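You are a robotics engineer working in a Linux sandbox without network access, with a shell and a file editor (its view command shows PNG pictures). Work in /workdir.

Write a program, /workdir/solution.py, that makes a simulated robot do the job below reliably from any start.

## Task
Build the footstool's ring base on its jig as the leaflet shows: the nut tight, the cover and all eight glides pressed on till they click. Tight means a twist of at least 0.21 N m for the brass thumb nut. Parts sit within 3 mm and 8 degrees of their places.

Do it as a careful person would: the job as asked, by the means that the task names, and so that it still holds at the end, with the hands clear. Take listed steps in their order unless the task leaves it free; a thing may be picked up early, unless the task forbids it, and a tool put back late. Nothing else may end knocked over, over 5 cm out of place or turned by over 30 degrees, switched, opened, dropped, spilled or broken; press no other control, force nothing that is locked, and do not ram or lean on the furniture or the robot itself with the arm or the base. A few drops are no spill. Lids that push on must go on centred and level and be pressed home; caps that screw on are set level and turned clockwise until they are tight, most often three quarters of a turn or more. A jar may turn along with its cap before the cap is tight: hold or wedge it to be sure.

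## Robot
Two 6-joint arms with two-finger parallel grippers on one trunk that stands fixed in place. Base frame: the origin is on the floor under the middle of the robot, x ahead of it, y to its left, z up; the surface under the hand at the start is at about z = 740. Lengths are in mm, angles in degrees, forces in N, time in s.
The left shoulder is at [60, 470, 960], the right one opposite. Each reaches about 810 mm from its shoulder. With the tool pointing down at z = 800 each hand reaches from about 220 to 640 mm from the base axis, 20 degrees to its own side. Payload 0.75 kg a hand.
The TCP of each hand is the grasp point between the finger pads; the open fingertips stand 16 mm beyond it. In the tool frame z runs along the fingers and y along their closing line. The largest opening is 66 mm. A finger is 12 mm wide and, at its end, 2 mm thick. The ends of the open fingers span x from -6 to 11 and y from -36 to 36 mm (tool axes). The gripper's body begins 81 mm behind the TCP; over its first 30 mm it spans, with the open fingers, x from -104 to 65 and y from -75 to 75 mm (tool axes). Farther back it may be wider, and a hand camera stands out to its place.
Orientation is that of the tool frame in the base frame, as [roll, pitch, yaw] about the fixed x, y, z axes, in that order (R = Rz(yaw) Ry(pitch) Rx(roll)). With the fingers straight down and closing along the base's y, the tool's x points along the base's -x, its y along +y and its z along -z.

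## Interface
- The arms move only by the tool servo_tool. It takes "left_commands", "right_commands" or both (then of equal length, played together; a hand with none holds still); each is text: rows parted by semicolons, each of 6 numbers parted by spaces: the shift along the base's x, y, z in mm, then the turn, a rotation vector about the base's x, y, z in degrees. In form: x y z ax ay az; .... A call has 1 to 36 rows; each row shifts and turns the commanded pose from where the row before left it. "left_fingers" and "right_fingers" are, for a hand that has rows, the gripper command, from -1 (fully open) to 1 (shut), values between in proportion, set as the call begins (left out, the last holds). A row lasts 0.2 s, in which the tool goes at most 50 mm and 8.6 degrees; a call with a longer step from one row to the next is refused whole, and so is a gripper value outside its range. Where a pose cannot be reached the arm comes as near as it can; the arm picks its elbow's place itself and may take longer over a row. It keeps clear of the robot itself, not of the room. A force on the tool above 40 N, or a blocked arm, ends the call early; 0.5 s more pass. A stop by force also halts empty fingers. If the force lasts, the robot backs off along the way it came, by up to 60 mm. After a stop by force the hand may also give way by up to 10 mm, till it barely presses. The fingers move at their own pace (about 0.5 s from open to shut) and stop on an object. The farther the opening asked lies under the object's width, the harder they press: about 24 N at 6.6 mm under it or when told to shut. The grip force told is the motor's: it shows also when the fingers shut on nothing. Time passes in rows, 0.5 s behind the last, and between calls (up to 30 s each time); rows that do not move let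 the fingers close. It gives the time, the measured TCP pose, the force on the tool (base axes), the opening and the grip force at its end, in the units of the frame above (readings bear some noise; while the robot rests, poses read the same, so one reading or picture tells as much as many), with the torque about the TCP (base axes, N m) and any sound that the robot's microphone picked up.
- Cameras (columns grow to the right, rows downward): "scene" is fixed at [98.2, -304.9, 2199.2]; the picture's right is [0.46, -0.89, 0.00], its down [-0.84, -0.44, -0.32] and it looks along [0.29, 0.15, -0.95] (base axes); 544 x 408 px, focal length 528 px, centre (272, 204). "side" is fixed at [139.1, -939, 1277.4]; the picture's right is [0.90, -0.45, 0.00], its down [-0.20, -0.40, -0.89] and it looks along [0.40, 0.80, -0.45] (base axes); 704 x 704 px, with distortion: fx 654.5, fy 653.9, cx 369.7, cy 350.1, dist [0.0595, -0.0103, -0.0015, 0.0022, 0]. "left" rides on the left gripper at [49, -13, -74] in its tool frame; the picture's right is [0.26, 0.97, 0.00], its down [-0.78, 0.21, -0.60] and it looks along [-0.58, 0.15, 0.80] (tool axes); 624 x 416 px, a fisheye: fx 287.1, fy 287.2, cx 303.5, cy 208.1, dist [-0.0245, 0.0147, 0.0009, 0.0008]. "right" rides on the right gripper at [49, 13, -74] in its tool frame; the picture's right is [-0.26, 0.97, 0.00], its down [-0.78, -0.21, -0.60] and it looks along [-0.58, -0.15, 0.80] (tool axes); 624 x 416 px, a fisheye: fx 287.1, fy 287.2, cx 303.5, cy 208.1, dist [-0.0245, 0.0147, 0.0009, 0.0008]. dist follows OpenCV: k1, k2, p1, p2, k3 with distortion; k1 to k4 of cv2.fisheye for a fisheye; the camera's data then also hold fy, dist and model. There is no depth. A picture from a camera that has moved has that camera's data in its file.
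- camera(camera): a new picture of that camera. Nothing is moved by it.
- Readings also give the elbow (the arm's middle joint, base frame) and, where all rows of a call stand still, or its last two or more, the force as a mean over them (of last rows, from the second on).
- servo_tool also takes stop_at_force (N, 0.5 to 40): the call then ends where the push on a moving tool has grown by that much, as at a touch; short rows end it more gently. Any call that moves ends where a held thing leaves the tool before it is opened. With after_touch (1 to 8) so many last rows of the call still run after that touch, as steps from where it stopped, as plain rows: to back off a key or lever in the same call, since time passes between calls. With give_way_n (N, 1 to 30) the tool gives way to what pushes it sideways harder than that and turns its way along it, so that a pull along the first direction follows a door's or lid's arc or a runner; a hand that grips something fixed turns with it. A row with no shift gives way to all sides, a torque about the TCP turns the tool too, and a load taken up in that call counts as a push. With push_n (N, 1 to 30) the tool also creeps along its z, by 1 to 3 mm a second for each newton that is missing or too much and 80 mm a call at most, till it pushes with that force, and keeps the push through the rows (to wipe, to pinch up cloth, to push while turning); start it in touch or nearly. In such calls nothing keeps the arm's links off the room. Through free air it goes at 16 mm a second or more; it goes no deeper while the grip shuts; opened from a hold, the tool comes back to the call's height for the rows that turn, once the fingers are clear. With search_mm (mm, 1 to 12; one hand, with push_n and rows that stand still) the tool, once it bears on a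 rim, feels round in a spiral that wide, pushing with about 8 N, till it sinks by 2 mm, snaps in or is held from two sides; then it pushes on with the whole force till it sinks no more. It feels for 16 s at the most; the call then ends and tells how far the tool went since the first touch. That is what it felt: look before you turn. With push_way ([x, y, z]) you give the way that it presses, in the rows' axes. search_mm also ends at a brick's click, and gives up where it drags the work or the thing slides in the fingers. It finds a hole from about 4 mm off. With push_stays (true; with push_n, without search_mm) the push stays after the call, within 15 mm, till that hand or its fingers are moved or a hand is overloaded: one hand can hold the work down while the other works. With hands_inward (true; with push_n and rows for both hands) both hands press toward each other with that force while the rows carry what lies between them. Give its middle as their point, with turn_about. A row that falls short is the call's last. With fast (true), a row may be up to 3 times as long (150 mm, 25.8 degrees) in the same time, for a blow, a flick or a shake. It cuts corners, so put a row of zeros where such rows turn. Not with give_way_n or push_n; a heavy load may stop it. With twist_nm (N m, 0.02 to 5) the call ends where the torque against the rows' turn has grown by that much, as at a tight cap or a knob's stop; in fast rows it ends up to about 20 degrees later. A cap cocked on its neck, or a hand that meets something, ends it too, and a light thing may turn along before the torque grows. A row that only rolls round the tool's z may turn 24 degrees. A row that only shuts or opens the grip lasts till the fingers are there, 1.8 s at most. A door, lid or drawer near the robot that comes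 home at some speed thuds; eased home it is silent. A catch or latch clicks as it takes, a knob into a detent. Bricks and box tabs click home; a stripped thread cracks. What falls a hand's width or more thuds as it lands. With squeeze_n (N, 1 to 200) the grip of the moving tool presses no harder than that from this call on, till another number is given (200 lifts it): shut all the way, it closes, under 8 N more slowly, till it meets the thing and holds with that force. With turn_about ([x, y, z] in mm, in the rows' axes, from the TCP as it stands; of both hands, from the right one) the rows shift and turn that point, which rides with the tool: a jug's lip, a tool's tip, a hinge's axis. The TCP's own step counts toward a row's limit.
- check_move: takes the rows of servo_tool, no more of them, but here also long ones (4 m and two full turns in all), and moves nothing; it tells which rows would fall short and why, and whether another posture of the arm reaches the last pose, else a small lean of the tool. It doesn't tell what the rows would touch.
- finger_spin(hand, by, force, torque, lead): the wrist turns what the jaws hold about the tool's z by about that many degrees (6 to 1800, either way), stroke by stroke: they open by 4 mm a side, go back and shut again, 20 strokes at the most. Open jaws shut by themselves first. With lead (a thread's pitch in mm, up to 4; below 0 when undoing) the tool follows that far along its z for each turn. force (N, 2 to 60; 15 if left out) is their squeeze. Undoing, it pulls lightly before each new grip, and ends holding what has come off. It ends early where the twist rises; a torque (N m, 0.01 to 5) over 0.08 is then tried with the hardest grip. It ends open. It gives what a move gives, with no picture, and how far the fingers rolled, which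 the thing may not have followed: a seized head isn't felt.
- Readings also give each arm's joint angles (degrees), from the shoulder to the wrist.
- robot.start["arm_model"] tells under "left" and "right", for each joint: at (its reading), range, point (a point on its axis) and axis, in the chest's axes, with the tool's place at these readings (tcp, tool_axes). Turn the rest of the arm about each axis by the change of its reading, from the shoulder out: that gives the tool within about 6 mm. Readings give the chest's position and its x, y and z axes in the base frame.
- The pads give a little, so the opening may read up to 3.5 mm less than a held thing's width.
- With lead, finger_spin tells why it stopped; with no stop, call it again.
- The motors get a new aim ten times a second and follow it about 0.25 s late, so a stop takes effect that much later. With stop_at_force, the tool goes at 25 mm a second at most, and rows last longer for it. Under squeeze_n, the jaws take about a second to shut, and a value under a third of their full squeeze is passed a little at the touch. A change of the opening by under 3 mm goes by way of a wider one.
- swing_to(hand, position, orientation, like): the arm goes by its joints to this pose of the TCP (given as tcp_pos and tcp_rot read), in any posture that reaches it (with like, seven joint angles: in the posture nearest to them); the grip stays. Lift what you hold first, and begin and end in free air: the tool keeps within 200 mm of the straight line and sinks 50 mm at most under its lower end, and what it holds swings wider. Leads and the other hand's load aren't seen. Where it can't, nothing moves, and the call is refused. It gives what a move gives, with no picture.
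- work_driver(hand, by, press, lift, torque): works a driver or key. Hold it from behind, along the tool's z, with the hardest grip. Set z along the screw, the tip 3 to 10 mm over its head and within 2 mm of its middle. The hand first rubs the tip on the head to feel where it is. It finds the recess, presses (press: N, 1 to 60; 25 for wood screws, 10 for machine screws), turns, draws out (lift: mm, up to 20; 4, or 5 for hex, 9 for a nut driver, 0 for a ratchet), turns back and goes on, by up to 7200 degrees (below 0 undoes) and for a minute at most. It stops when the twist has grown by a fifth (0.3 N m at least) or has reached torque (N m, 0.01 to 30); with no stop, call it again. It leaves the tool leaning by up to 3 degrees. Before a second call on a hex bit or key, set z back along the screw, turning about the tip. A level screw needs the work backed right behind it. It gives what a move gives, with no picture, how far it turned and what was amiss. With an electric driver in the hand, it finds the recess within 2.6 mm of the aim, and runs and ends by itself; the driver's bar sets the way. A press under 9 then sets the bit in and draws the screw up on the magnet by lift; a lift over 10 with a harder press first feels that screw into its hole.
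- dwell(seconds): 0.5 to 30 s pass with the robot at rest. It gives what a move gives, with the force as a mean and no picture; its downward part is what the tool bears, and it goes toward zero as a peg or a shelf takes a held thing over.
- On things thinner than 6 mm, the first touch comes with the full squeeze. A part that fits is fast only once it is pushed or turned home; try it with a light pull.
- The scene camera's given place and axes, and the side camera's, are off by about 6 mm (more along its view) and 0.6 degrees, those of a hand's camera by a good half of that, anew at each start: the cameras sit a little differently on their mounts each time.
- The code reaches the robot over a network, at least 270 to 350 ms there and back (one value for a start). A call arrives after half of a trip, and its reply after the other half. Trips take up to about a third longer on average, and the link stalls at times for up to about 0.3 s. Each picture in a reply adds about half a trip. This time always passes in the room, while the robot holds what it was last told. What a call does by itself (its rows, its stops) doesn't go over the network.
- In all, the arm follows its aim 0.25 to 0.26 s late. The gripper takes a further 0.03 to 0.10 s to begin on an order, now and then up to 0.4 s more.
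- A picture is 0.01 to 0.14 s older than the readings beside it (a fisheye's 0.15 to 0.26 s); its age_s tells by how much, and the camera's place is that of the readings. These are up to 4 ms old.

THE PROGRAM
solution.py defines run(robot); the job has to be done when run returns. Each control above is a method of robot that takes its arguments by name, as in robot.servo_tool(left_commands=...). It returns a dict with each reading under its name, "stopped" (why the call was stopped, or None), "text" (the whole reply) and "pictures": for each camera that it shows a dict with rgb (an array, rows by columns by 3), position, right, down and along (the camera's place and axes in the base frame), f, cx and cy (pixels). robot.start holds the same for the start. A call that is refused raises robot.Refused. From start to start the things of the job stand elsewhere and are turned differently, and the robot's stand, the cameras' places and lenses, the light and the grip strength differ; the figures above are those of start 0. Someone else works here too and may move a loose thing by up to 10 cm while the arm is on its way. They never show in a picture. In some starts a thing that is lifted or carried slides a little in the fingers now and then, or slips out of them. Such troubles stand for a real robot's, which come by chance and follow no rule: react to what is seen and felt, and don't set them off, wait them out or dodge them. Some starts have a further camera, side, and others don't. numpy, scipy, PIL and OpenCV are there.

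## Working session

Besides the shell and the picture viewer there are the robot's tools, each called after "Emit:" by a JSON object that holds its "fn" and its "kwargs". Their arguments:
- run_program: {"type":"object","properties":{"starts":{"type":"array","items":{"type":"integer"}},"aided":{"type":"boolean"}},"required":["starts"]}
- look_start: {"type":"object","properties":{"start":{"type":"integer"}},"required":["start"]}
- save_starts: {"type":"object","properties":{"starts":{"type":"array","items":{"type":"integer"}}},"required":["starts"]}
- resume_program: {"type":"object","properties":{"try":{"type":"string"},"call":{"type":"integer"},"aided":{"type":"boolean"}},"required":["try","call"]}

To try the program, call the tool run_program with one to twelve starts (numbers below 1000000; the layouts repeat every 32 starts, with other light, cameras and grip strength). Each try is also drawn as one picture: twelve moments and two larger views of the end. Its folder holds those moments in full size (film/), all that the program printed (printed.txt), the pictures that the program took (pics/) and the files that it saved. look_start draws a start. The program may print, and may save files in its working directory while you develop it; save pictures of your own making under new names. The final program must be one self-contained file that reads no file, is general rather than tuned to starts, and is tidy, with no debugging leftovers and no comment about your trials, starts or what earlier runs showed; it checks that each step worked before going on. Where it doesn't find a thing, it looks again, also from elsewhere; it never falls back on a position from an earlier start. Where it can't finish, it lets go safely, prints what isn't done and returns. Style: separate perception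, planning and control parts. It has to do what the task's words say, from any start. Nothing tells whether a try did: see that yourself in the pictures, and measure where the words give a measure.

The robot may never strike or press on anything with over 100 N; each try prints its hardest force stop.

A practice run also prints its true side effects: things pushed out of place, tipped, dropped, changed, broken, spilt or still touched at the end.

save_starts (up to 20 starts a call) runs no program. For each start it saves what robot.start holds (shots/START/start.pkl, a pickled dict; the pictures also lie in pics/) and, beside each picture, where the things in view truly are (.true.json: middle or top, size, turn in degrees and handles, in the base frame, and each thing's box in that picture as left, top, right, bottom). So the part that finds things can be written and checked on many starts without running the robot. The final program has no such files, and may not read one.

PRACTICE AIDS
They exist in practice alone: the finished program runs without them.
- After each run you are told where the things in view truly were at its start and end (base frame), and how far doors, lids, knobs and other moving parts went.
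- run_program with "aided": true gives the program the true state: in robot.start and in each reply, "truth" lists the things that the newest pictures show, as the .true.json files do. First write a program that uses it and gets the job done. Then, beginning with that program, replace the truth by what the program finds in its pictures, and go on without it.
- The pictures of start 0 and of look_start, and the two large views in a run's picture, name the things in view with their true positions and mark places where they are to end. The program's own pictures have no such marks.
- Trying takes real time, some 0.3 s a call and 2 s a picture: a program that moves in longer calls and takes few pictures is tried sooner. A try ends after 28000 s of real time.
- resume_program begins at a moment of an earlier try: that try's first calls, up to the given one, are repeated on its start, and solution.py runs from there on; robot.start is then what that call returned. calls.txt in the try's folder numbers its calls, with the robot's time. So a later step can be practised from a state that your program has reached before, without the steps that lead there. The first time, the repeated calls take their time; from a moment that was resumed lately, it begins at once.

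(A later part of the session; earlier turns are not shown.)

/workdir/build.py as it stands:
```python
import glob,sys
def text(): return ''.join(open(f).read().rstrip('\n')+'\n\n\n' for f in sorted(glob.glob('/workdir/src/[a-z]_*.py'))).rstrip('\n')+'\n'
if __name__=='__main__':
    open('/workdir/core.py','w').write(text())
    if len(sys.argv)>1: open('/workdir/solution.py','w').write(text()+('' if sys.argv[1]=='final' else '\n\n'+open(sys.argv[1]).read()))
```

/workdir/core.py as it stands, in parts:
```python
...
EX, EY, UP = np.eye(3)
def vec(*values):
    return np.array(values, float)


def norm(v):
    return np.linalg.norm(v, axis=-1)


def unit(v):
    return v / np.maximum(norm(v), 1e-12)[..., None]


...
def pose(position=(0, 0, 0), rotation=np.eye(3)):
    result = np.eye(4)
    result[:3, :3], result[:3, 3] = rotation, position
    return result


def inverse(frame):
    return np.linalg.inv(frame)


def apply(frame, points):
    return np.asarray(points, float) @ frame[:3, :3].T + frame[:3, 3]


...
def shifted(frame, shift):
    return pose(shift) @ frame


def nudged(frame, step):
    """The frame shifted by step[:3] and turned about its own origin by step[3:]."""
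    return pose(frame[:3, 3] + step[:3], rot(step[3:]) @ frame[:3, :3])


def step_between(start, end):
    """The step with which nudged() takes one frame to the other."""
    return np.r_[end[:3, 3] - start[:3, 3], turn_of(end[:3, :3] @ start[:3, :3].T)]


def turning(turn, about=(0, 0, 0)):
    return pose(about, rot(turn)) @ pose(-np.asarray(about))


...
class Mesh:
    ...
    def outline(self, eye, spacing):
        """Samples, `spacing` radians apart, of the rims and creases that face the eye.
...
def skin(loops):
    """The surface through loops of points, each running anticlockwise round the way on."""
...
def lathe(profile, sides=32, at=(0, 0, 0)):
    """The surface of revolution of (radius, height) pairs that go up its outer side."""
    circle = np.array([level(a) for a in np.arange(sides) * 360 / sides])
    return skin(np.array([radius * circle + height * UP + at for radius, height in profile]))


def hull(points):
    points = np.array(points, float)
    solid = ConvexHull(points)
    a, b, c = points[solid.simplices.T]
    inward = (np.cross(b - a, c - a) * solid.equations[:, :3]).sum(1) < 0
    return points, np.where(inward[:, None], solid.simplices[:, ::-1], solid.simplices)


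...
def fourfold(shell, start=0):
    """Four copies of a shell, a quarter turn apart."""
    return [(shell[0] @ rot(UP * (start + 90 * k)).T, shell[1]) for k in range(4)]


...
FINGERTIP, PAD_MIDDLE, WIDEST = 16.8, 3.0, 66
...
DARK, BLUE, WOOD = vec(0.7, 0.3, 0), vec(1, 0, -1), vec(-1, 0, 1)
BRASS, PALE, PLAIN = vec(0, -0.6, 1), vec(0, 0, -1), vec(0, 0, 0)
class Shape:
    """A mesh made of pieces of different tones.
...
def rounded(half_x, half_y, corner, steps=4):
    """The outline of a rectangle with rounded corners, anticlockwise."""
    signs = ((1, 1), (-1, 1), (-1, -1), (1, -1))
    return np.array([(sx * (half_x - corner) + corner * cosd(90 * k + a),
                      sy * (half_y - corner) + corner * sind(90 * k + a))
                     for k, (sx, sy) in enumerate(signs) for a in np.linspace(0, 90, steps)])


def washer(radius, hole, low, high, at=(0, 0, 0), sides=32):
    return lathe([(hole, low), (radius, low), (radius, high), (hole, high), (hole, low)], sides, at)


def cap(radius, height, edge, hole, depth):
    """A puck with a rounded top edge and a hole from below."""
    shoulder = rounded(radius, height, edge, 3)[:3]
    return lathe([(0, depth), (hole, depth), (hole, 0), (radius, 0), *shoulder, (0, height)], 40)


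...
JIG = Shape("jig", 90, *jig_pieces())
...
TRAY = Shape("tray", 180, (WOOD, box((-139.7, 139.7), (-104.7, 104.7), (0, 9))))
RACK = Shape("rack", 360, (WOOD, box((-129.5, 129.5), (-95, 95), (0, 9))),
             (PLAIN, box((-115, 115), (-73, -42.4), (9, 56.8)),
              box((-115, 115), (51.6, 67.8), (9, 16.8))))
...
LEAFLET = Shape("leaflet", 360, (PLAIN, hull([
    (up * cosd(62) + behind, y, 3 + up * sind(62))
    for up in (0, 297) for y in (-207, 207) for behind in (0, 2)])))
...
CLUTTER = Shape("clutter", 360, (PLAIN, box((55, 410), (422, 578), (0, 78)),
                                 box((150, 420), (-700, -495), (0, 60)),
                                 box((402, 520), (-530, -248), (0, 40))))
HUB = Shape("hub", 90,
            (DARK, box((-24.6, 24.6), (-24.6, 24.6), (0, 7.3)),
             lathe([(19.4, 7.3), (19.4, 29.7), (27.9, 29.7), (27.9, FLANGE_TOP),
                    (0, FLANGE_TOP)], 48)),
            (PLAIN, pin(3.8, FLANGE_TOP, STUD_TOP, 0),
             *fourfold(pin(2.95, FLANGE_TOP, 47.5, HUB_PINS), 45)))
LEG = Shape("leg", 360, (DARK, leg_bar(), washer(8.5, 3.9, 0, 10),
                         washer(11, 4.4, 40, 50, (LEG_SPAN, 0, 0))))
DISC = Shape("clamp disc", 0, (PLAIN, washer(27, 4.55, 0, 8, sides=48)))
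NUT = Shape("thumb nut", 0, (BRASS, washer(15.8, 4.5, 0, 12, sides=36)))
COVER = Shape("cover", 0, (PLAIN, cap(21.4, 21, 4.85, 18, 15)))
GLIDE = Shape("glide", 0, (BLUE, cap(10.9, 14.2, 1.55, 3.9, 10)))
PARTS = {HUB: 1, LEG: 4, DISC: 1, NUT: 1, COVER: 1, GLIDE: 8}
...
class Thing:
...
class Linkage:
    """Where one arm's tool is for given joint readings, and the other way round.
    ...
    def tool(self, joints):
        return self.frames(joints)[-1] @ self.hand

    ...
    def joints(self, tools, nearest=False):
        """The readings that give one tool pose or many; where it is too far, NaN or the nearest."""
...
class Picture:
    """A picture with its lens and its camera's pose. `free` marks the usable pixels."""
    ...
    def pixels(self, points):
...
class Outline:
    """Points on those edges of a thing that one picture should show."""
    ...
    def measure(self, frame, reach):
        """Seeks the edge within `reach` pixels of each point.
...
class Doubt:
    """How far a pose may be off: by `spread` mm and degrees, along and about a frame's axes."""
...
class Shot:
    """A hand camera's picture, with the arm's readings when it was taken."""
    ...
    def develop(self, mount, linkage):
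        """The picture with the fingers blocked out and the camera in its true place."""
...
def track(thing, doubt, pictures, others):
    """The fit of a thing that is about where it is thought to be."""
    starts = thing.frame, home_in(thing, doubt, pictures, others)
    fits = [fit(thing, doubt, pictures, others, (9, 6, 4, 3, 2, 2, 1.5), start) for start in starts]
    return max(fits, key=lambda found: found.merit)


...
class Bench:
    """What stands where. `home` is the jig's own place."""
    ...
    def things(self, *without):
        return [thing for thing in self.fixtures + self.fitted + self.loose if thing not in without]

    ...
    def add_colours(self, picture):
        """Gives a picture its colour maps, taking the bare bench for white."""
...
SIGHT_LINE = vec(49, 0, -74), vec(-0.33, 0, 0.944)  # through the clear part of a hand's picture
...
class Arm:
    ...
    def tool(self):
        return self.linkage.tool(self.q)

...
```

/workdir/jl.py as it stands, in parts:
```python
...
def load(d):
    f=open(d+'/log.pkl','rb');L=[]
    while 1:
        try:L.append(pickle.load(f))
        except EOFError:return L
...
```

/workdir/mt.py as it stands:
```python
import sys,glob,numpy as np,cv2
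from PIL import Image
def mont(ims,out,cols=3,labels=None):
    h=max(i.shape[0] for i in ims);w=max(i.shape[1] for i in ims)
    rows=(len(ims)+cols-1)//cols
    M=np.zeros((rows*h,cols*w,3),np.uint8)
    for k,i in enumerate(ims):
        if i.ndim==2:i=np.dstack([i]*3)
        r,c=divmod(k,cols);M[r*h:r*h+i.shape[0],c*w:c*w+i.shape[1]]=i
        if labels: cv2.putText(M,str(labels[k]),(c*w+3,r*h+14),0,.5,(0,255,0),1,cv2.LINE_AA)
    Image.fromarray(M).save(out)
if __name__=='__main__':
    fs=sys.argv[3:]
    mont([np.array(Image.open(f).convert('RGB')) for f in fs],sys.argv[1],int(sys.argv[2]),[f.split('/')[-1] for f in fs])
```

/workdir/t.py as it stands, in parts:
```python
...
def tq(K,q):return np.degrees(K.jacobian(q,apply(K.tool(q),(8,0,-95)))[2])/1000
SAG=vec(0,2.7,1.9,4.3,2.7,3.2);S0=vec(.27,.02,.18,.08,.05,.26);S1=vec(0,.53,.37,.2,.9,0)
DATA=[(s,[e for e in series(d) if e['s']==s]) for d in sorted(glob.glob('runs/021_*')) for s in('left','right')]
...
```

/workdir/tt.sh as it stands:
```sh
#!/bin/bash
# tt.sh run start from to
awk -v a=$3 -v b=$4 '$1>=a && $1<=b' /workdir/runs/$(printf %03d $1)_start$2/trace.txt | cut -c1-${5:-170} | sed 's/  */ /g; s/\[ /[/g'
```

```bash
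cd /workdir && cat > t2.py <<'E'
exec(open('t.py').read().split('def ev')[0])
R=[]
for s,S in DATA:
    K=Linkage(s);sag=lambda q:SAG*tq(K,q);sl=lambda q:S0+S1*abs(sag(q))
    q=S[0]['q0'];aim=K.tool(q+sag(q));prev=None
    for e,nx in zip(S,S[1:]):
        if e['bad']:break
        aim=nudged(aim,step_between(e['C'][0],e['C'][-1]));q=e['q1'];sn=e['sense'];dq=q-e['q0']
        if abs(nx['aim']-q-sn*nx['slack']).max()>1e-3 or not sn.any():prev=None;continue
        c=K.joints(aim,True);z=c-q-sag(q)-sn*sl(q)
        if prev is not None and norm(dq)<25:R.append((z*sn,(dq+z)*sn,sn*prev[0],prev[1],np.full(6,q[2])))
        prev=sn,dq*sn;aim=K.tool(c-0.8*z)
R=np.array(R)
for j in range(5):
    z,want,same,pdq,q3=R[:,:,j].T
    for nm,m in(('same',same>0),('rev',same<0)):
        print(j+1,nm,*[f'| {lo}-{hi} n{k.sum():3d} {z[k].mean():5.2f}+-{z[k].std():.2f}' for lo,hi in((-1,.1),(.1,.3),(.3,.7),(.7,2),(2,30)) for k in [m&(want>lo)&(want<=hi)] if k.any()])
E
python3 t2.py; ./tt.sh 21 27 40 100 | grep -v "track hub 0.[2-5]"
```

```text
1 same | -1-0.1 n103 -0.02+-0.05 | 0.1-0.3 n 27 -0.00+-0.11 | 0.3-0.7 n 16 -0.02+-0.17 | 0.7-2 n 11  0.05+-0.21
1 rev | -1-0.1 n 21 -0.04+-0.13 | 0.1-0.3 n 23 -0.06+-0.14 | 0.3-0.7 n 37 -0.11+-0.24 | 0.7-2 n  2 -0.09+-0.00 | 2-30 n  8  0.09+-0.12
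2 same | -1-0.1 n 63 -0.11+-0.14 | 0.1-0.3 n 40 -0.03+-0.20 | 0.3-0.7 n 35 -0.01+-0.26 | 0.7-2 n 33  0.04+-0.16 | 2-30 n 14  0.05+-0.20
2 rev | -1-0.1 n 48 -0.28+-0.23 | 0.1-0.3 n  6 -0.01+-0.23 | 0.3-0.7 n 14  0.01+-0.29 | 0.7-2 n 15  0.13+-0.16 | 2-30 n 10  0.18+-0.22
3 same | -1-0.1 n 23 -0.20+-0.21 | 0.1-0.3 n 27 -0.27+-0.31 | 0.3-0.7 n 33 -0.14+-0.35 | 0.7-2 n 28  0.04+-0.46 | 2-30 n 25  0.13+-0.36
3 rev | -1-0.1 n  1 -0.45+-0.00 | 0.1-0.3 n 14 -0.08+-0.33 | 0.3-0.7 n 50  0.01+-0.41 | 0.7-2 n 63 -0.18+-0.52 | 2-30 n 10 -0.06+-0.60
4 same | -1-0.1 n 45 -0.08+-0.16 | 0.1-0.3 n 25 -0.19+-0.27 | 0.3-0.7 n 18 -0.02+-0.44 | 0.7-2 n 17  0.09+-0.45 | 2-30 n  5  0.22+-0.14
4 rev | -1-0.1 n  3  0.37+-0.37 | 0.1-0.3 n 30  0.01+-0.21 | 0.3-0.7 n 80  0.01+-0.18 | 0.7-2 n 25  0.07+-0.23 | 2-30 n 13  0.08+-0.13
5 same | -1-0.1 n 18 -0.26+-0.28 | 0.1-0.3 n 19 -0.21+-0.40 | 0.3-0.7 n 32 -0.12+-0.33 | 0.7-2 n 37 -0.11+-0.37 | 2-30 n 29  0.22+-0.40
5 rev | -1-0.1 n  3 -0.11+-0.13 | 0.1-0.3 n 13  0.08+-0.40 | 0.3-0.7 n 64 -0.02+-0.38 | 0.7-2 n 47 -0.24+-0.35 | 2-30 n 16  0.04+-0.41
40 bearings [457.8 76. 740. ] 5 [('hub', 82, -255, 43, 0, 1), ('gli', 38, -454, 7, 3, 1), ('gli', 178, -262, 6, 1, 1), ('gli', -96, -467, 8, 5, 1), ('gli', -200, -169, 
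40 STEP 1 bringing the jig within reach
40 STEP 2 the hub into its nest
40 CARRY hub [82.9 -255.6 43.5] 0 True
42 track hub 0.76 0.74 n160 [0.8 1. -0.6 0.3 -0.3 0.4]
42 confirmed | true [83. -255. 43.] t0 y-90.0 err [0.7 0.3 -0.1] tilt 0
42 grip right hub 27 66 [27. 39. 89. 22. 26. -38.]
48 gripped 54.7 33.2 [1.2 0.8 1.4 -0.3 -0.2 0. ]
49 put right [0. 0. 14.7] 0 11
51 in hand | true [-2. -2. 73.] t1 y-89.0 err [2.2 1.8 -1.6] tilt 3
51 track jig 0.74 0.74 n366 [-0. 0.5 -0.1 -0.1 0.1 -0.1]
52 at [3.8 -4.4 13.7] aim [0. 0. 14.] [-12. -13.8 -1.1]
53 at [-0.9 0.4 13.9] aim [0. 0. 14.] [-9.9 -14.3 -1.2]
54 at [1.6 0.5 14.3] aim [0. 0. 14.] [-9.1 -12.3 -0.8]
55 at [0.1 0. 8.9] aim [0. 0. 14.] [13.4 17.1 -4.6]
56 at [-3.2 -0.5 11. ] aim [0. 0. 14.] [10.6 14.7 -5. ]
57 at [-0.7 3.3 8.1] aim [0. 0. -1.] [4.2 4.8 4.2]
58 push 2.5 [455.2 78.1 812.3] [2.6 4.7 3.2] False
60 at [1.3 4.8 16.9] aim [0.2 3.4 16. ] [0.5 0.3 -7.1]
61 at [1.9 1.1 20.1] aim [1.6 0. 14. ] [-11. -14.3 -0.7]
62 at [2.8 -1. 14.7] aim [1.6 0. 14. ] [-10.1 -13.6 -0.9]
63 at [2.2 -1.9 8.5] aim [1.6 0. 14. ] [-0.2 -0.4 0.1]
64 at [1. 1.1 19.5] aim [1.6 0. 14. ] [-10.2 -14.8 -1.1]
65 at [0.4 0.3 11.4] aim [1.6 0. 14. ] [8.7 12.9 -3.2]
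66 at [2.6 4.1 7.5] aim [1.6 0. -1. ] [5.1 7. 5.2]
67 push 2.5 [458.2 78.4 811.8] [-7.7 -10.8 3.8] False
69 at [3.4 4.1 11.4] aim [3.7 4.6 16. ] [-0.8 -1.2 -6.3]
70 at [-3.1 -0.4 11.2] aim [-1.6 0. 14. ] [9.1 11.8 -6.3]
71 at [-1.4 1.5 17.5] aim [-1.6 0. 14. ] [-0.8 0.3 -6.6]
72 at [-3.3 -1.3 10.1] aim [-1.6 0. 14. ] [7.4 10.7 -1.1]
73 at [-0.2 1.2 18.2] aim [-1.6 0. 14. ] [-8.3 -11.3 -1.7]
74 at [-3. -2.1 11.2] aim [-1.6 0. 14. ] [4.4 7. -1.7]
75 at [-0.5 2.2 8.2] aim [-1.6 0. -1. ] [0.5 -0.7 2.5]
76 push 2.5 [455.2 76.8 812.4] [-2.6 -4.5 2.1] False
78 at [2.5 6.5 21.4] aim [0.1 3.7 16. ] [5.7 9.7 -5.1]
79 at [1.3 1.8 18.6] aim [0. 1.6 14. ] [-6.3 -10.3 -0.4]
80 at [0.8 0.1 12.3] aim [0. 1.6 14. ] [-10.3 -14.4 -0.8]
81 at [0.5 2.8 14.1] aim [0. 1.6 14. ] [8. 10.8 -3.2]
82 at [-0.3 0.3 9.4] aim [0. 1.6 14. ] [11.2 16.5 -3.5]
83 at [-0.8 3. 16.9] aim [0. 1.6 14. ] [7.6 9.6 -4.3]
84 at [-0.6 4. 7.7] aim [0. 1.6 -1. ] [0.4 1.2 5.4]
85 push 2.5 [455. 78.4 811.9] [8.6 12.2 3.3] False
87 at [-0.9 3.5 13.1] aim [-0.6 3.5 16. ] [3.8 5.8 -6.7]
88 at [-0.1 -4. 12.4] aim [0. -1.6 14. ] [-2.1 -3. -2.3]
89 at [0.5 -1.2 19.4] aim [0. -1.6 14. ] [-8.1 -10.1 -0.2]
90 at [0.7 -2.6 11.7] aim [0. -1.6 14. ] [0.5 1.4 2. ]
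91 at [1.2 -1.3 16.1] aim [0. -1.6 14. ] [-10.2 -14.4 -0.9]
92 at [-0.3 -0.6 12.5] aim [0. -1.6 14. ] [1.2 0.3 1.7]
93 at [0.7 1.1 10.3] aim [0. -1.6 -1. ] [0. -0.4 4.5]
94 push 2.5 [455.9 75.4 814.4] [-3.5 -5.5 2.3] False
96 at [-0.2 0.3 15. ] aim [0.4 0.3 16. ] [3.6 5.9 -5.8]
96 TROUBLE insert the hub didn't go into its seat
96 CARRY hub [0.1 1. 64.2] 1 False
96 put right [-0. 0.5 14.6] 0 11
98 in hand | true [-1. 1. 79.] t19 y-85.0 err [0.8 1. -2. ] tilt 19
98 track jig 0.72 0.71 n392 [-0.2 0.2 -0.1 -0.2 0.1 0. ]
99 at [1.6 -2.8 10.7] aim [0. 0. 14.] [6.5 10.3 -4. ]
100 at [-1.5 1.4 13.1] aim [0. 0. 14.] [1.3 -1.1 -5.8]
```

```bash
cd /workdir && cat dv.py && cat > sp.py <<'E'
from core import *
import pickle,sys,glob,os
from dv import mont
np.set_printoptions(precision=2,suppress=True,linewidth=200)
SH={s.name:s for s in(JIG,CLUTTER,TRAY,RACK,LEAFLET,*PARTS)}
NAMES={'stool leg':LEG,'stool hub':HUB,'clamp disc':DISC,'brass thumb nut':NUT,'hub cover':COVER,'ring glide':GLIDE}
class Snap:
    def __init__(s,run,start=None,n=None):
        s.file=run if start is None else f'runs/{run:03d}_start{start}/s{n:04d}.pkl'
        s.side,d,s.truth,st=pickle.load(open(s.file,'rb'));s.st=st;s.d=d
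        T=lambda L:[Thing(SH[n],f,u) for n,f,u in L];B=s.B=Bench(st['home']);B.fixtures=T(st['fix']);B.jig=B.fixtures[0];B.fitted=T(st['fitted']);B.loose=T(st['loose'])
        s.links={k:Linkage(k,v[0]) for k,v in st['arms'].items()}
        e,_,s.q,s.w,l,s.grasp,*_=st['arms'][s.side];s.K=s.links[s.side];s.load=None if l is None else B.loose[l];s.tool=s.K.tool(s.q)
    @functools.cached_property
    def pic(s):
        d=dict(s.d);d['rgb']=cv2.imdecode(d['rgb'],1)
        return s.B.add_colours(Shot(s.side,s.q,s.w,Picture(d)).develop(s.st['mounts'][s.side],s.K))
    def true(s,part):
        T=[t for t in s.truth if NAMES.get(t['name']) is part.shape]
        if not T:return None,None
        P=[apply(s.B.home,vec(*t['centre'])-s.st['J']) for t in T];k=norm(np.array(P)-part.middle).argmin();return P[k],T[k]
def view(pic,things,at,half=80,size=480,others=()):
    c=pic.pixels(at);k=size/2/half;M=np.array([[k,0,size/2-k*c[0]],[0,k,size/2-k*c[1]]])
    im=cv2.warpAffine(pic.rgb,M,(size,size),flags=cv2.INTER_CUBIC)
    for t,col in zip(things,itertools.cycle(((255,0,0),(0,255,0),(0,255,255),(255,0,255)))):
        o=Outline(t,pic,others)
        for p in pic.pixels(apply(t.frame,o.points)):cv2.circle(im,tuple(np.round((M@np.r_[p,1])*16).astype(int)),14,col,-1,cv2.LINE_AA,4)
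    return im
def sheet(ims,cols=3,out='v/a.png'):
    ims=ims+[ims[0]*0]*(-len(ims)%cols);cv2.imwrite(out,np.vstack([np.hstack(ims[i:i+cols]) for i in range(0,len(ims),cols)])[...,::-1])
E
cat > t.py <<'E'
from sp import *
ims=[]
for a in((21,27,51),(21,9,257)):
    s=Snap(*a);p=s.load;pads=s.tool@pose((PAD_MIDDLE,0,FINGERTIP-4));f=track(p,Doubt(pads,2.5,.4,2.5,2,5,2),[s.pic],())
    h=150 if p.shape is HUB else 90
    ims+=[view(s.pic,[],p.middle,h),view(s.pic,[p],p.middle,h),view(s.pic,[Thing(p.shape,f.frame)],p.middle,h)]
sheet(ims)
E
python3 t.py
```

```text
import sys,pickle,time,glob,json
sys.path.insert(0,'/workdir')
import build;open('/workdir/core.py','w').write(build.text())
from core import *
from mt import mont
np.set_printoptions(precision=1,suppress=True,linewidth=220)
NAMES={'stool leg':LEG,'stool hub':HUB,'clamp disc':DISC,'brass thumb nut':NUT,'hub cover':COVER,'ring glide':GLIDE}
def survey(s):
    d=pickle.load(open(sorted(glob.glob(f'/workdir/runs/*_start{s}/survey.pkl'))[-1],'rb'))
    shots=[Shot(h,q,w,Picture(p)) for h,q,w,p,t in d['shots']]
    T={}
    for *_,t in d['shots']:
        for x in t or []:
            if x['name'] in NAMES:T[(x['name'],tuple(x['centre']))]=x
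    T=list(T.values());J=[vec(*t['centre'])+(-83,355,-19) for t in T if t['name']=='clamp disc'][0]
    return d,shots,T,J
def calibrated(s):
    d,shots,T,J=survey(s);mounts,errs,jig=pickle.load(open(f'/workdir/v/cal_{s}.pkl','rb'))
    return d,[x.develop(mounts[x.side],Linkage(x.side,errs[x.side])) for x in shots],T,J,jig
def show(p,things=(),box=None,k=1,gamma=.8,others=(),mask=False):
    im=p.rgb.copy()
    if mask:im[p.free==0]=im[p.free==0]//2+np.uint8([60,0,60])
    if box is None:box=(0,0,im.shape[1],im.shape[0])
    x0,y0,x1,y1=box;M=np.array([[k,0,(-x0+.5)*k-.5],[0,k,(-y0+.5)*k-.5]])
    im=cv2.warpAffine(im,M,(int((x1-x0)*k),int((y1-y0)*k)),flags=cv2.INTER_CUBIC);im=(255*(im/255.)**gamma).astype(np.uint8)
    for t in things:
        o=Outline(t,p,[x for x in others if x is not t])
        if len(o.points)<2:continue
        _,_,off,cl=o.measure(t.frame,2);uv=o.project(t.frame)[1]
        for u,g in zip((uv-[x0,y0]+.5)*k-.5,(np.abs(off)<.8)&(cl>.2)):cv2.circle(im,tuple(np.round(u*8).astype(int)),6,(0,255,0) if g else (255,0,255),-1,cv2.LINE_AA,3)
    return im
def crop(p,t,size=240,things=None,**k):
    c=p.pixels(t.middle);r=max(1.35*t.shape.extent*p.focal[0]/norm(t.middle-p.eye),12)
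    return show(p,[t] if things is None else things,(c[0]-r,c[1]-r,c[0]+r,c[1]+r),size/2/r,**k)
```

View /workdir/v/a.png

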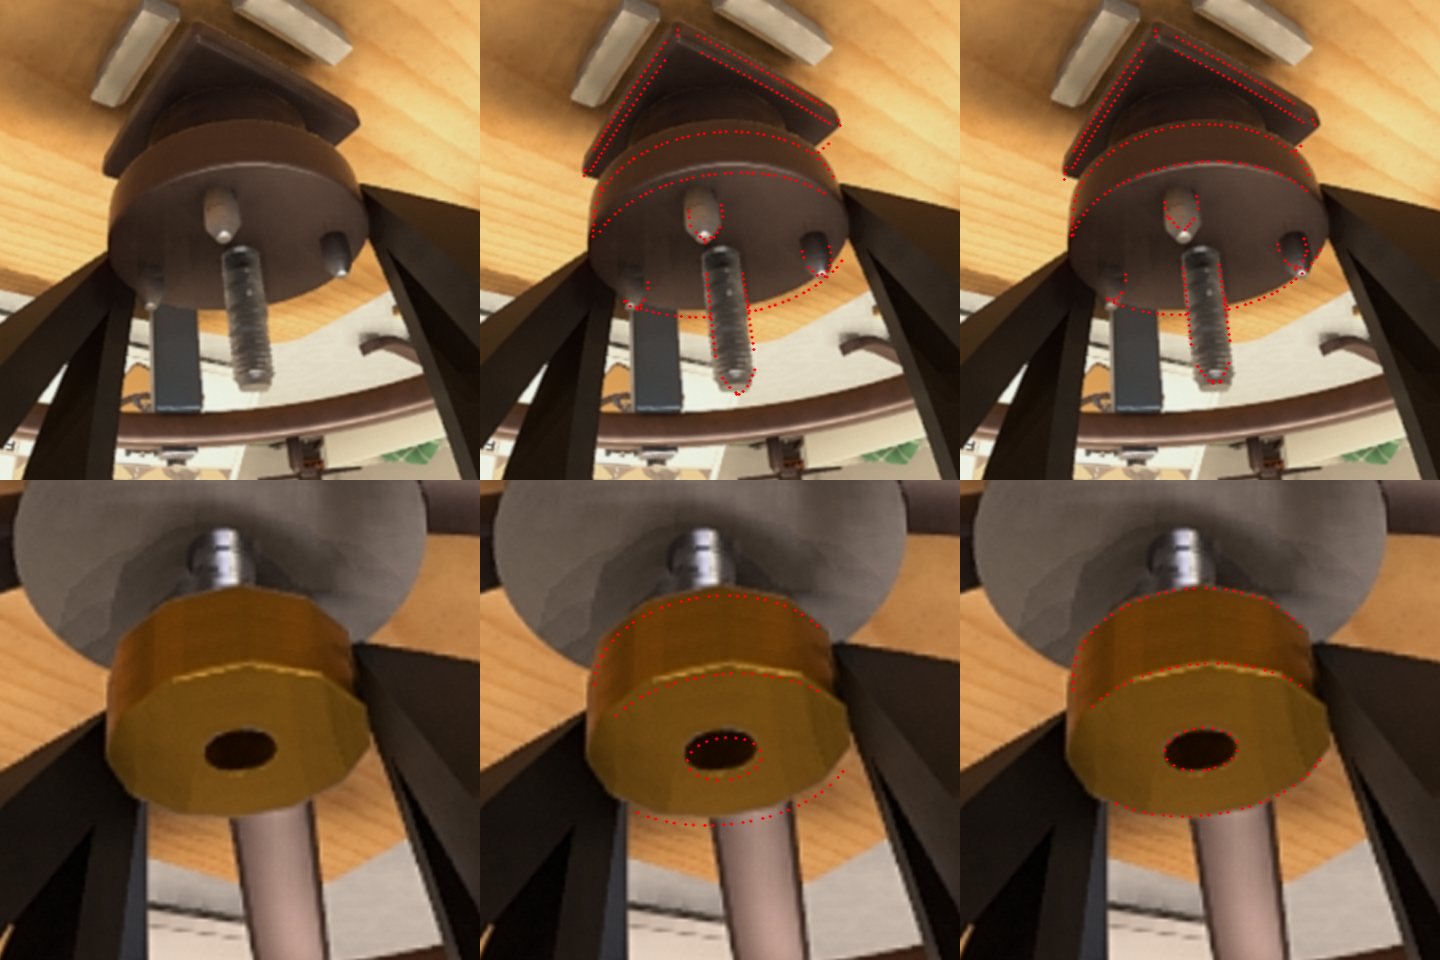

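```bash
cd /workdir && cat > sf.py <<'E'
from sp import *
import core
def hub(p):
    a,h,c,rn,f0,rf,f1,rs,st,ch,rp,pt,pc,pr=p
    return Shape("hub",90,(DARK,hull([(x,y,z) for x,y in rounded(a,a,c,2) for z in(0,h)]),lathe([(rn,h),(rn,f0),(rf,f0),(rf,f1),(0,f1)],48)),
      (PLAIN,lathe([(rs,f1),(rs,st-ch),(rs-ch,st),(0,st)],20),*fourfold(lathe([(rp,f1),(rp,pt-pc),(0.25*rp,pt),(0,pt)],20,(pr,0,0)),45)))
def nut(p):return Shape("thumb nut",0,(BRASS,washer(p[0],p[1],0,p[2],sides=36)))
def disc(p):return Shape("clamp disc",0,(PLAIN,washer(p[0],p[1],0,p[2],sides=48)))
def cover(p):return Shape("cover",0,(PLAIN,cap(p[0],p[1],p[2],18,15)))
def glide(p):return Shape("glide",0,(BLUE,cap(p[0],p[1],p[2],3.9,10)))
def leg(p):
    H=CubicSpline(np.linspace(6,119,7),p[:7]);loops=[]
    for x in np.linspace(6,119,22):
        across=unit(vec(-H(x,1),0,1));section=rounded(np.interp(x,(6,16,30),p[7:10]),p[10],p[11])
        loops.append(vec(x,0,H(x))+section@np.array([EY,across]))
    return Shape("leg",360,(DARK,skin(np.array(loops)),washer(p[12],p[13],5-p[16],5+p[16]),washer(p[14],p[15],45-p[17],45+p[17],(125,0,0))))
M={'hub':(HUB,hub,[24.8,7.6,1,19.4,29.7,27.9,40,3.8,69,1,2.95,48.5,3.8,20]),'nut':(NUT,nut,[16,4.5,12]),'disc':(DISC,disc,[27,4.55,8]),'cover':(COVER,cover,[21.4,21,4.85]),'glide':(GLIDE,glide,[10.9,14.2,1.55]),
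 'leg':(LEG,leg,[5.5,6.6,15.5,28,39.6,44.9,44.6,5.7,7.3,8.2,4.6,1.8,8.5,3.9,11,4.4,5,5])}
def cases(shape,pat,far=170,most=40):
    out=[];F=sorted(glob.glob(pat+'/s0*.pkl'));np.random.default_rng(0).shuffle(F)
    for f in F:
        s=Snap(f)
        if s.st['mounts'] is None or not s.B.loose:continue
        eye=apply(s.tool,SIGHT_LINE[0])
        for p in s.B.loose:
            if p.shape is shape and norm(p.middle-eye)<far and norm(apply(inverse(s.tool),p.middle)[:2])<40:
                c,t=s.true(p)
                if c is None or norm(c-p.middle)>6:continue
                o=[] if p is s.load else s.B.things(p)
                r=track(Thing(shape,shifted(p.frame,c-p.middle)),Doubt(pose(c),1.5,1.5,1.5,3,3,3),[s.pic],o)
                if r.share>.5 and r.count>30:out.append([s,r.frame,c,o,p is s.load])
        if len(out)>=most:break
    return out
def solve(name,pat):
    old,make,p0=M[name];p0=np.array(p0,float);p=p0.copy();C=cases(old,pat);n=len(p)
    for it,reach in enumerate((4,4,3,3,2,2,2,2)):
        sh=make(p);dV=np.array([(make(p+.02*e).mesh.points-sh.mesh.points)/.02 for e in np.eye(n)]);dM=np.array([(make(p+.02*e).middle-sh.middle)/.02 for e in np.eye(n)])
        A=np.zeros((n+6*len(C),)*2);b=np.zeros(len(A));A[:n,:n]+=np.eye(n);b[:n]+=p0-p;hits=[];E=[]
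        for i,(s,F,c,oth,_) in enumerate(C):
            o=Outline(Thing(sh,F),s.pic,oth,0.01);ed,sr,_=sh.mesh.outline(apply(inverse(F),s.pic.eye),0.01);ia,ib=sh.mesh.edges[ed].T
            k=cKDTree(sh.mesh.points[ia]*(1-sr[:,None])+sh.mesh.points[ib]*sr[:,None]).query(o.points)[1]
            dP=(dV[:,ia[k]]*(1-sr[k,None])+dV[:,ib[k]]*sr[k,None])@F[:3,:3].T
            P,g,off,cl=o.measure(F,reach);mid=apply(F,sh.middle)
            R=np.c_[np.einsum('knc,nc->nk',dP,g),g,np.radians(np.cross(P-mid,g))];w=.3*cl/(max(reach/5,.4)**2+off**2);ix=np.r_[:n,n+6*i:n+6*i+6]
            Q=np.c_[(dM@F[:3,:3].T).T,np.eye(3),np.zeros((3,3))]/.7
            A[np.ix_(ix,ix)]+=R.T@(R*w[:,None])+Q.T@Q+np.diag([0]*(n+3)+[.2]*3);b[ix]+=R.T@(w*off)+Q.T@(c-mid)/.7;hits.append((np.minimum(2*cl,1)*np.exp(-.5*(off/.7)**2)).mean());E.append((mid-c)@s.tool[:3,:3])
        x=np.linalg.solve(A,b);p+=x[:n]
        for i,cs in enumerate(C):d=x[n+6*i:n+6*i+6];cs[1]=shifted(turning(d[3:],apply(cs[1],sh.middle))@cs[1],d[:3])
        if it in(0,7):print(name,len(C),round(np.mean(hits),3),np.mean(E,0),np.std(E,0))
    print(p.round(2).tolist(),'\n sd',np.sqrt(np.diag(np.linalg.inv(A))[:n]));sh=make(p)
    C.sort(key=lambda c:-c[4]);return [view(s.pic,[Thing(sh,F)],c,1.3*sh.extent*287/norm(c-s.pic.eye),others=o) for s,F,c,o,_ in C[:2]+C[-1:]]
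if __name__=='__main__':sheet([im for k in sys.argv[2:] for im in solve(k,sys.argv[1])])
E
time python3 sf.py 'runs/02[01]_*' hub nut leg; python3 - <<'E'
from sf import *
solve('disc','runs/02[01]_*')
E
```

```text
hub 17 0.592 [0.08 0.05 0.18] [0.56 0.45 0.62]
hub 17 0.749 [-0.67 -0.02 -0.15] [0.47 0.42 0.53]
[25.08, 5.2, 1.63, 20.22, 27.52, 27.94, 38.45, 3.96, 68.02, 1.06, 3.06, 47.08, 2.53, 20.21] 
 sd [0.04 0.06 0.06 0.12 0.08 0.04 0.08 0.01 0.12 0.03 0.01 0.1  0.05 0.03]
nut 12 0.685 [-1.02  0.29  1.59] [0.85 0.54 1.02]
nut 12 0.804 [-0.47  0.42 -0.13] [0.72 0.48 0.7 ]
[15.68, 4.4, 11.15] 
 sd [0.04 0.03 0.07]
leg 40 0.766 [ 0.03  0.27 -1.08] [0.76 0.67 0.73]
leg 40 0.824 [-0.07  0.36 -0.25] [0.71 0.68 0.52]
[6.54, 7.15, 16.07, 28.47, 40.37, 45.94, 45.2, 5.96, 7.02, 8.43, 3.67, 2.19, 8.28, 3.74, 10.83, 4.34, 5.69, 5.08] 
 sd [0.33 0.22 0.2  0.21 0.2  0.18 0.26 0.05 0.03 0.02 0.56 0.59 0.02 0.03 0.02 0.03 0.12 0.07]
disc 15 0.902 [ 0.36  0.1  -0.02] [1.31 0.54 0.51]
disc 15 0.919 [0.29 0.08 0.16] [1.29 0.54 0.46]
[27.04, 4.55, 8.02] 
 sd [0.04 0.02 0.03]
real	0m9.714s
user	0m9.383s
sys	0m0.331s
```

View /workdir/v/a.png

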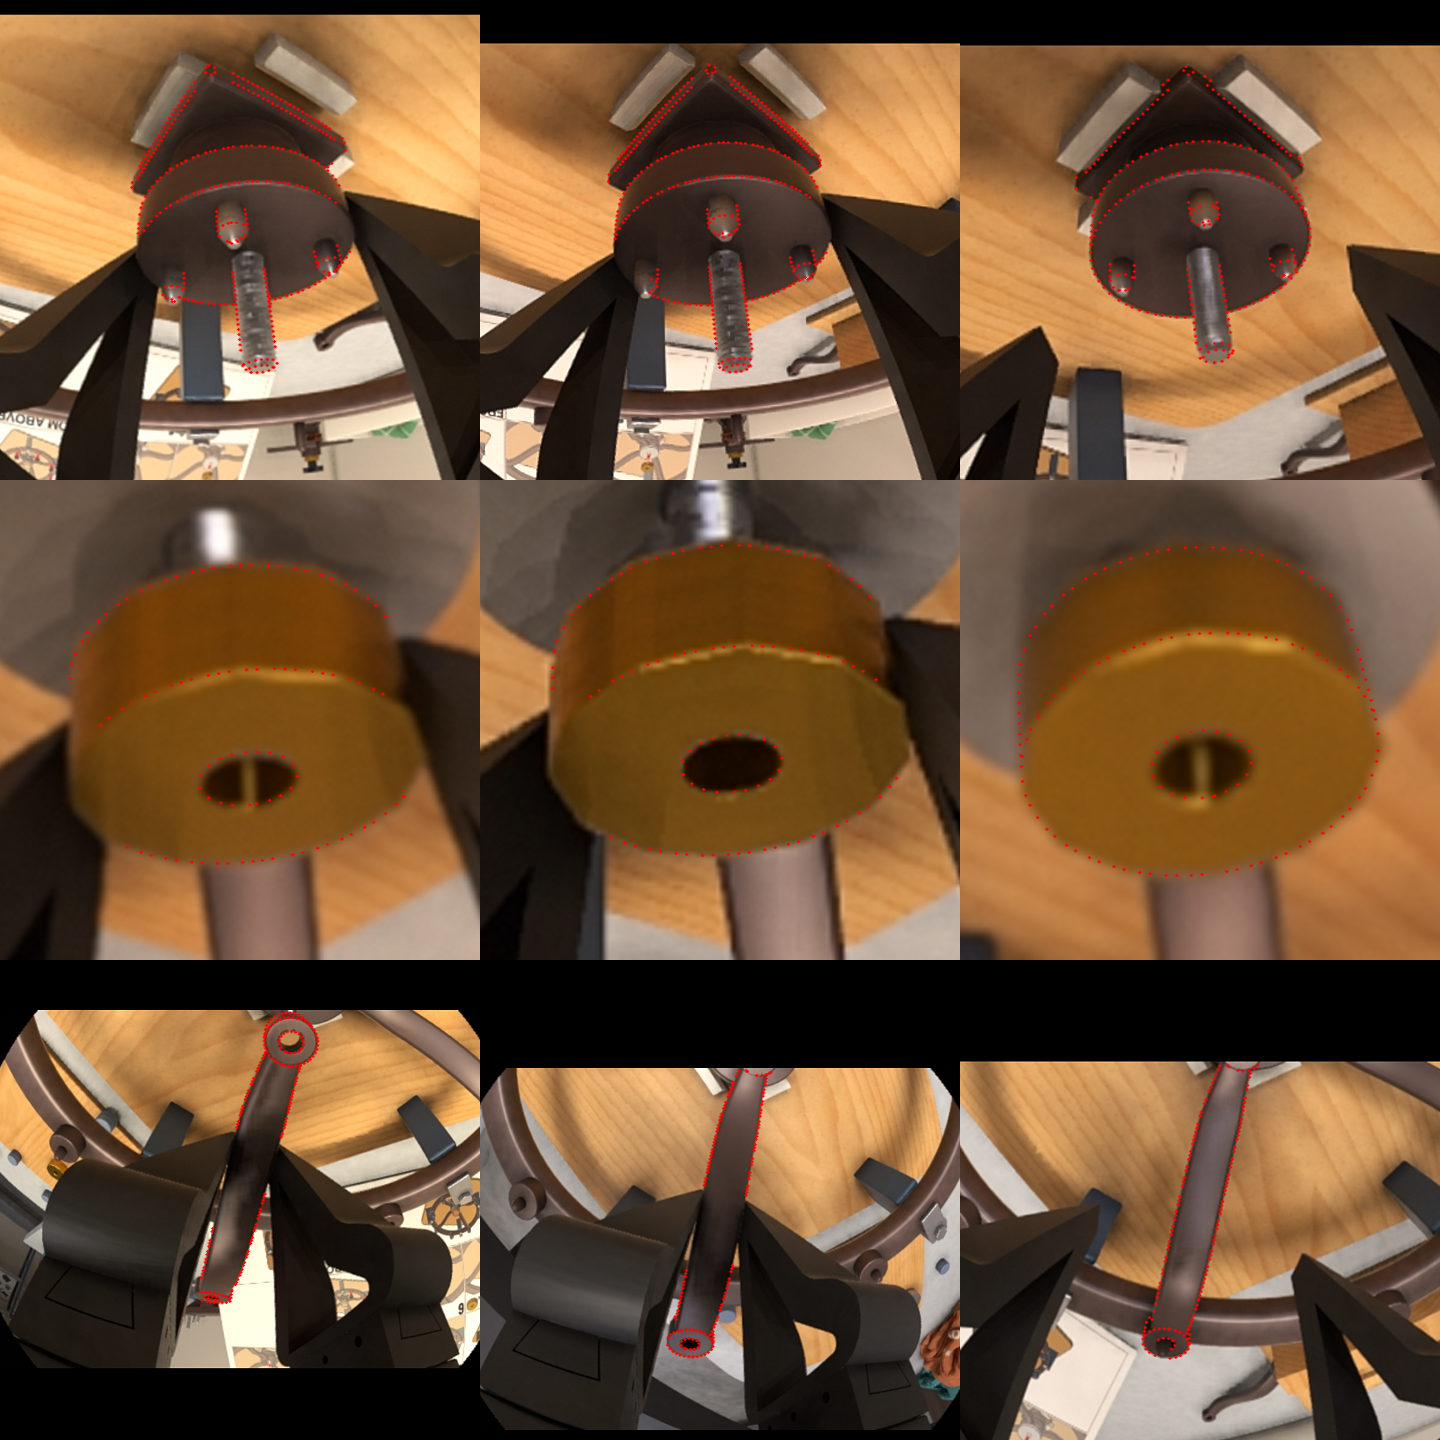

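```bash
cd /workdir && python3 - <<'E'
s=open('sf.py').read()
s=s.replace("rp,pt,pc,pr=p","rp,pt,pc,pr,z0=p").replace("for z in(0,h)","for z in(z0,h)").replace("[24.8,7.6,1,19.4,29.7,27.9,40,3.8,69,1,2.95,48.5,3.8,20]","[25,6.5,1.6,20,29,27.9,39.8,3.95,69,1,3.05,48.4,2.6,20.1,1]")
s=s.replace('(BRASS,washer(p[0],p[1],0,p[2],sides=36))','(BRASS,washer(p[0],p[1],p[3],p[2],sides=36))').replace("[16,4.5,12]","[15.7,4.4,11.8,.5]")
s=s.replace("    old,make,p0=M[name];","    old,mk,p0=M[name]\n    def make(p):\n        s=mk(p);s.middle=old.middle;return s\n    ")
open('sf.py','w').write(s)
E
python3 sf.py 'runs/02[01]_*' hub nut leg; ./tt.sh 21 3 168 200; ./tt.sh 21 16 322 341
```

```text
hub 17 0.554 [0.08 0.05 0.18] [0.56 0.45 0.62]
hub 17 0.745 [-0.12  0.05  0.05] [0.46 0.41 0.62]
[25.02, 6.58, 1.7, 20.13, 28.82, 27.82, 39.71, 3.95, 69.17, 1.05, 3.04, 48.33, 2.61, 20.12, 1.65] 
 sd [0.05 0.23 0.06 0.14 0.2  0.05 0.19 0.01 0.17 0.03 0.01 0.18 0.05 0.04 0.24]
nut 12 0.724 [-1.02  0.29  1.59] [0.85 0.54 1.02]
nut 12 0.804 [-0.26  0.44 -0.05] [0.79 0.48 0.71]
[15.66, 4.4, 11.92, 0.87] 
 sd [0.04 0.03 0.27 0.29]
leg 40 0.766 [ 0.03  0.27 -1.08] [0.76 0.67 0.73]
leg 40 0.824 [-0.13  0.39 -0.36] [0.7  0.68 0.51]
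[6.19, 6.85, 15.86, 28.31, 40.31, 46.0, 45.38, 5.98, 7.04, 8.46, 3.64, 2.14, 8.35, 3.76, 10.83, 4.34, 5.0, 5.28] 
 sd [0.33 0.21 0.2  0.2  0.2  0.18 0.26 0.05 0.03 0.02 0.56 0.6  0.02 0.03 0.02 0.03 0.12 0.07]
171 identify clamp disc 3 0.78 0.84 n270 [82.8 -355.5 19.3] 1
171 inspected | true [83. -355. 19.] t0 y-90.0 err [-0.2 -0.5 0.3] tilt 1
173 track clamp disc 0.98 0.98 n93 [0.1 -0.3 0.9 0.2 0. 0. ]
173 confirmed | true [83. -355. 19.] t0 y-90.0 err [-0.1 -0.9 1.1] tilt 1
173 grip right clamp disc 27 64 [32. 52. 68. -31. 69. -72.]
178 gripped 53.2 25.7 [1.3 0.3 0.5 0.1 -0.3 -0.2]
179 !! None stopped in row 6 (right hand): the held thing left the tool; the commanded pose is now the measured one []
179 TROUBLE move the clamp disc slipped out of the fingers
179 CARRY clamp disc [82.5 -356.2 46.3] 1 False
185 identify clamp disc 3 0.46 0.56 n273 [81.9 -356. 21.7] 7
191 identify clamp disc 5 0.76 0.82 n450 [81.4 -356.4 19.8] 0
191 TROUBLE inspect a clamp disc isn't where it was
191 CARRY clamp disc [81.4 -356.4 19.8] 0 True
193 track clamp disc 0.97 0.96 n94 [1.2 0.8 0.4 -0.4 0. 0.2]
193 confirmed | true [82. -356. 19.] t0 y-89.0 err [0.6 0.4 1.2] tilt 0
193 grip right clamp disc 27 64 [11. 56. 59. 26. 78. 64.]
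198 gripped 53.2 26.3 [-0.4 0.7 0.2 0.3 -0.1 -0.1]
199 put right [-1.1 -0.2 65. ] 0 20
327 gripped 41.9 31.2 [2.8 0.4 0.9 0.1 -0.6 -0.1]
328 put right [0.4 -0.4 73.3] 0 11.0
330 track cover 0.88 0.70 n65 [-0.3 -0.1 1.1 -0.8 2.1 0.2]
330 in hand | true [0. -2. 96.] t3 y-116.0 err [0.4 0. -0.7] tilt 4
330 track jig 0.65 0.68 n223 [-0.3 0.5 -0.2 -0.4 0.1 -0.2]
331 at [0.4 0.7 12.8] aim [0. 0. 14.] [11.7 14.7 -2. ]
332 at [-1.3 -0.7 13.7] aim [0. 0. 14.] [-0.8 -1.1 -3.7]
333 at [0.7 -0.2 15.9] aim [0. 0. 14.] [-8.5 -12. -0.2]
334 at [-0.4 -0. 13.8] aim [0. 0. 14.] [-8.6 -12.1 -0.4]
335 at [-0. 0.1 0. ] aim [0. 0. -1.] [1.1 1.6 2.5]
335 inserted [-0. 0.1 0. 0.5 -0.3 -0.2] 29 [0.32, 0.82, 0.38, 0.15, 0.18, 0.23]
340 track jig 0.69 0.69 n340 [0.3 0.4 -0. -0.3 0.1 -0. ]
340 track cover 0.66 0.69 n82 [1.5 2.4 -2.2 2.4 -0.8 -0.6]
340 sits False [3.3 -2.1 2.1] | true [0. 0. 85.] t0 y-117.0 err [2. 2.3 -3.2] tilt 2
340 TROUBLE fit the cover doesn't sit right
340 CARRY cover [2. 2.3 81.8] 2 False
```

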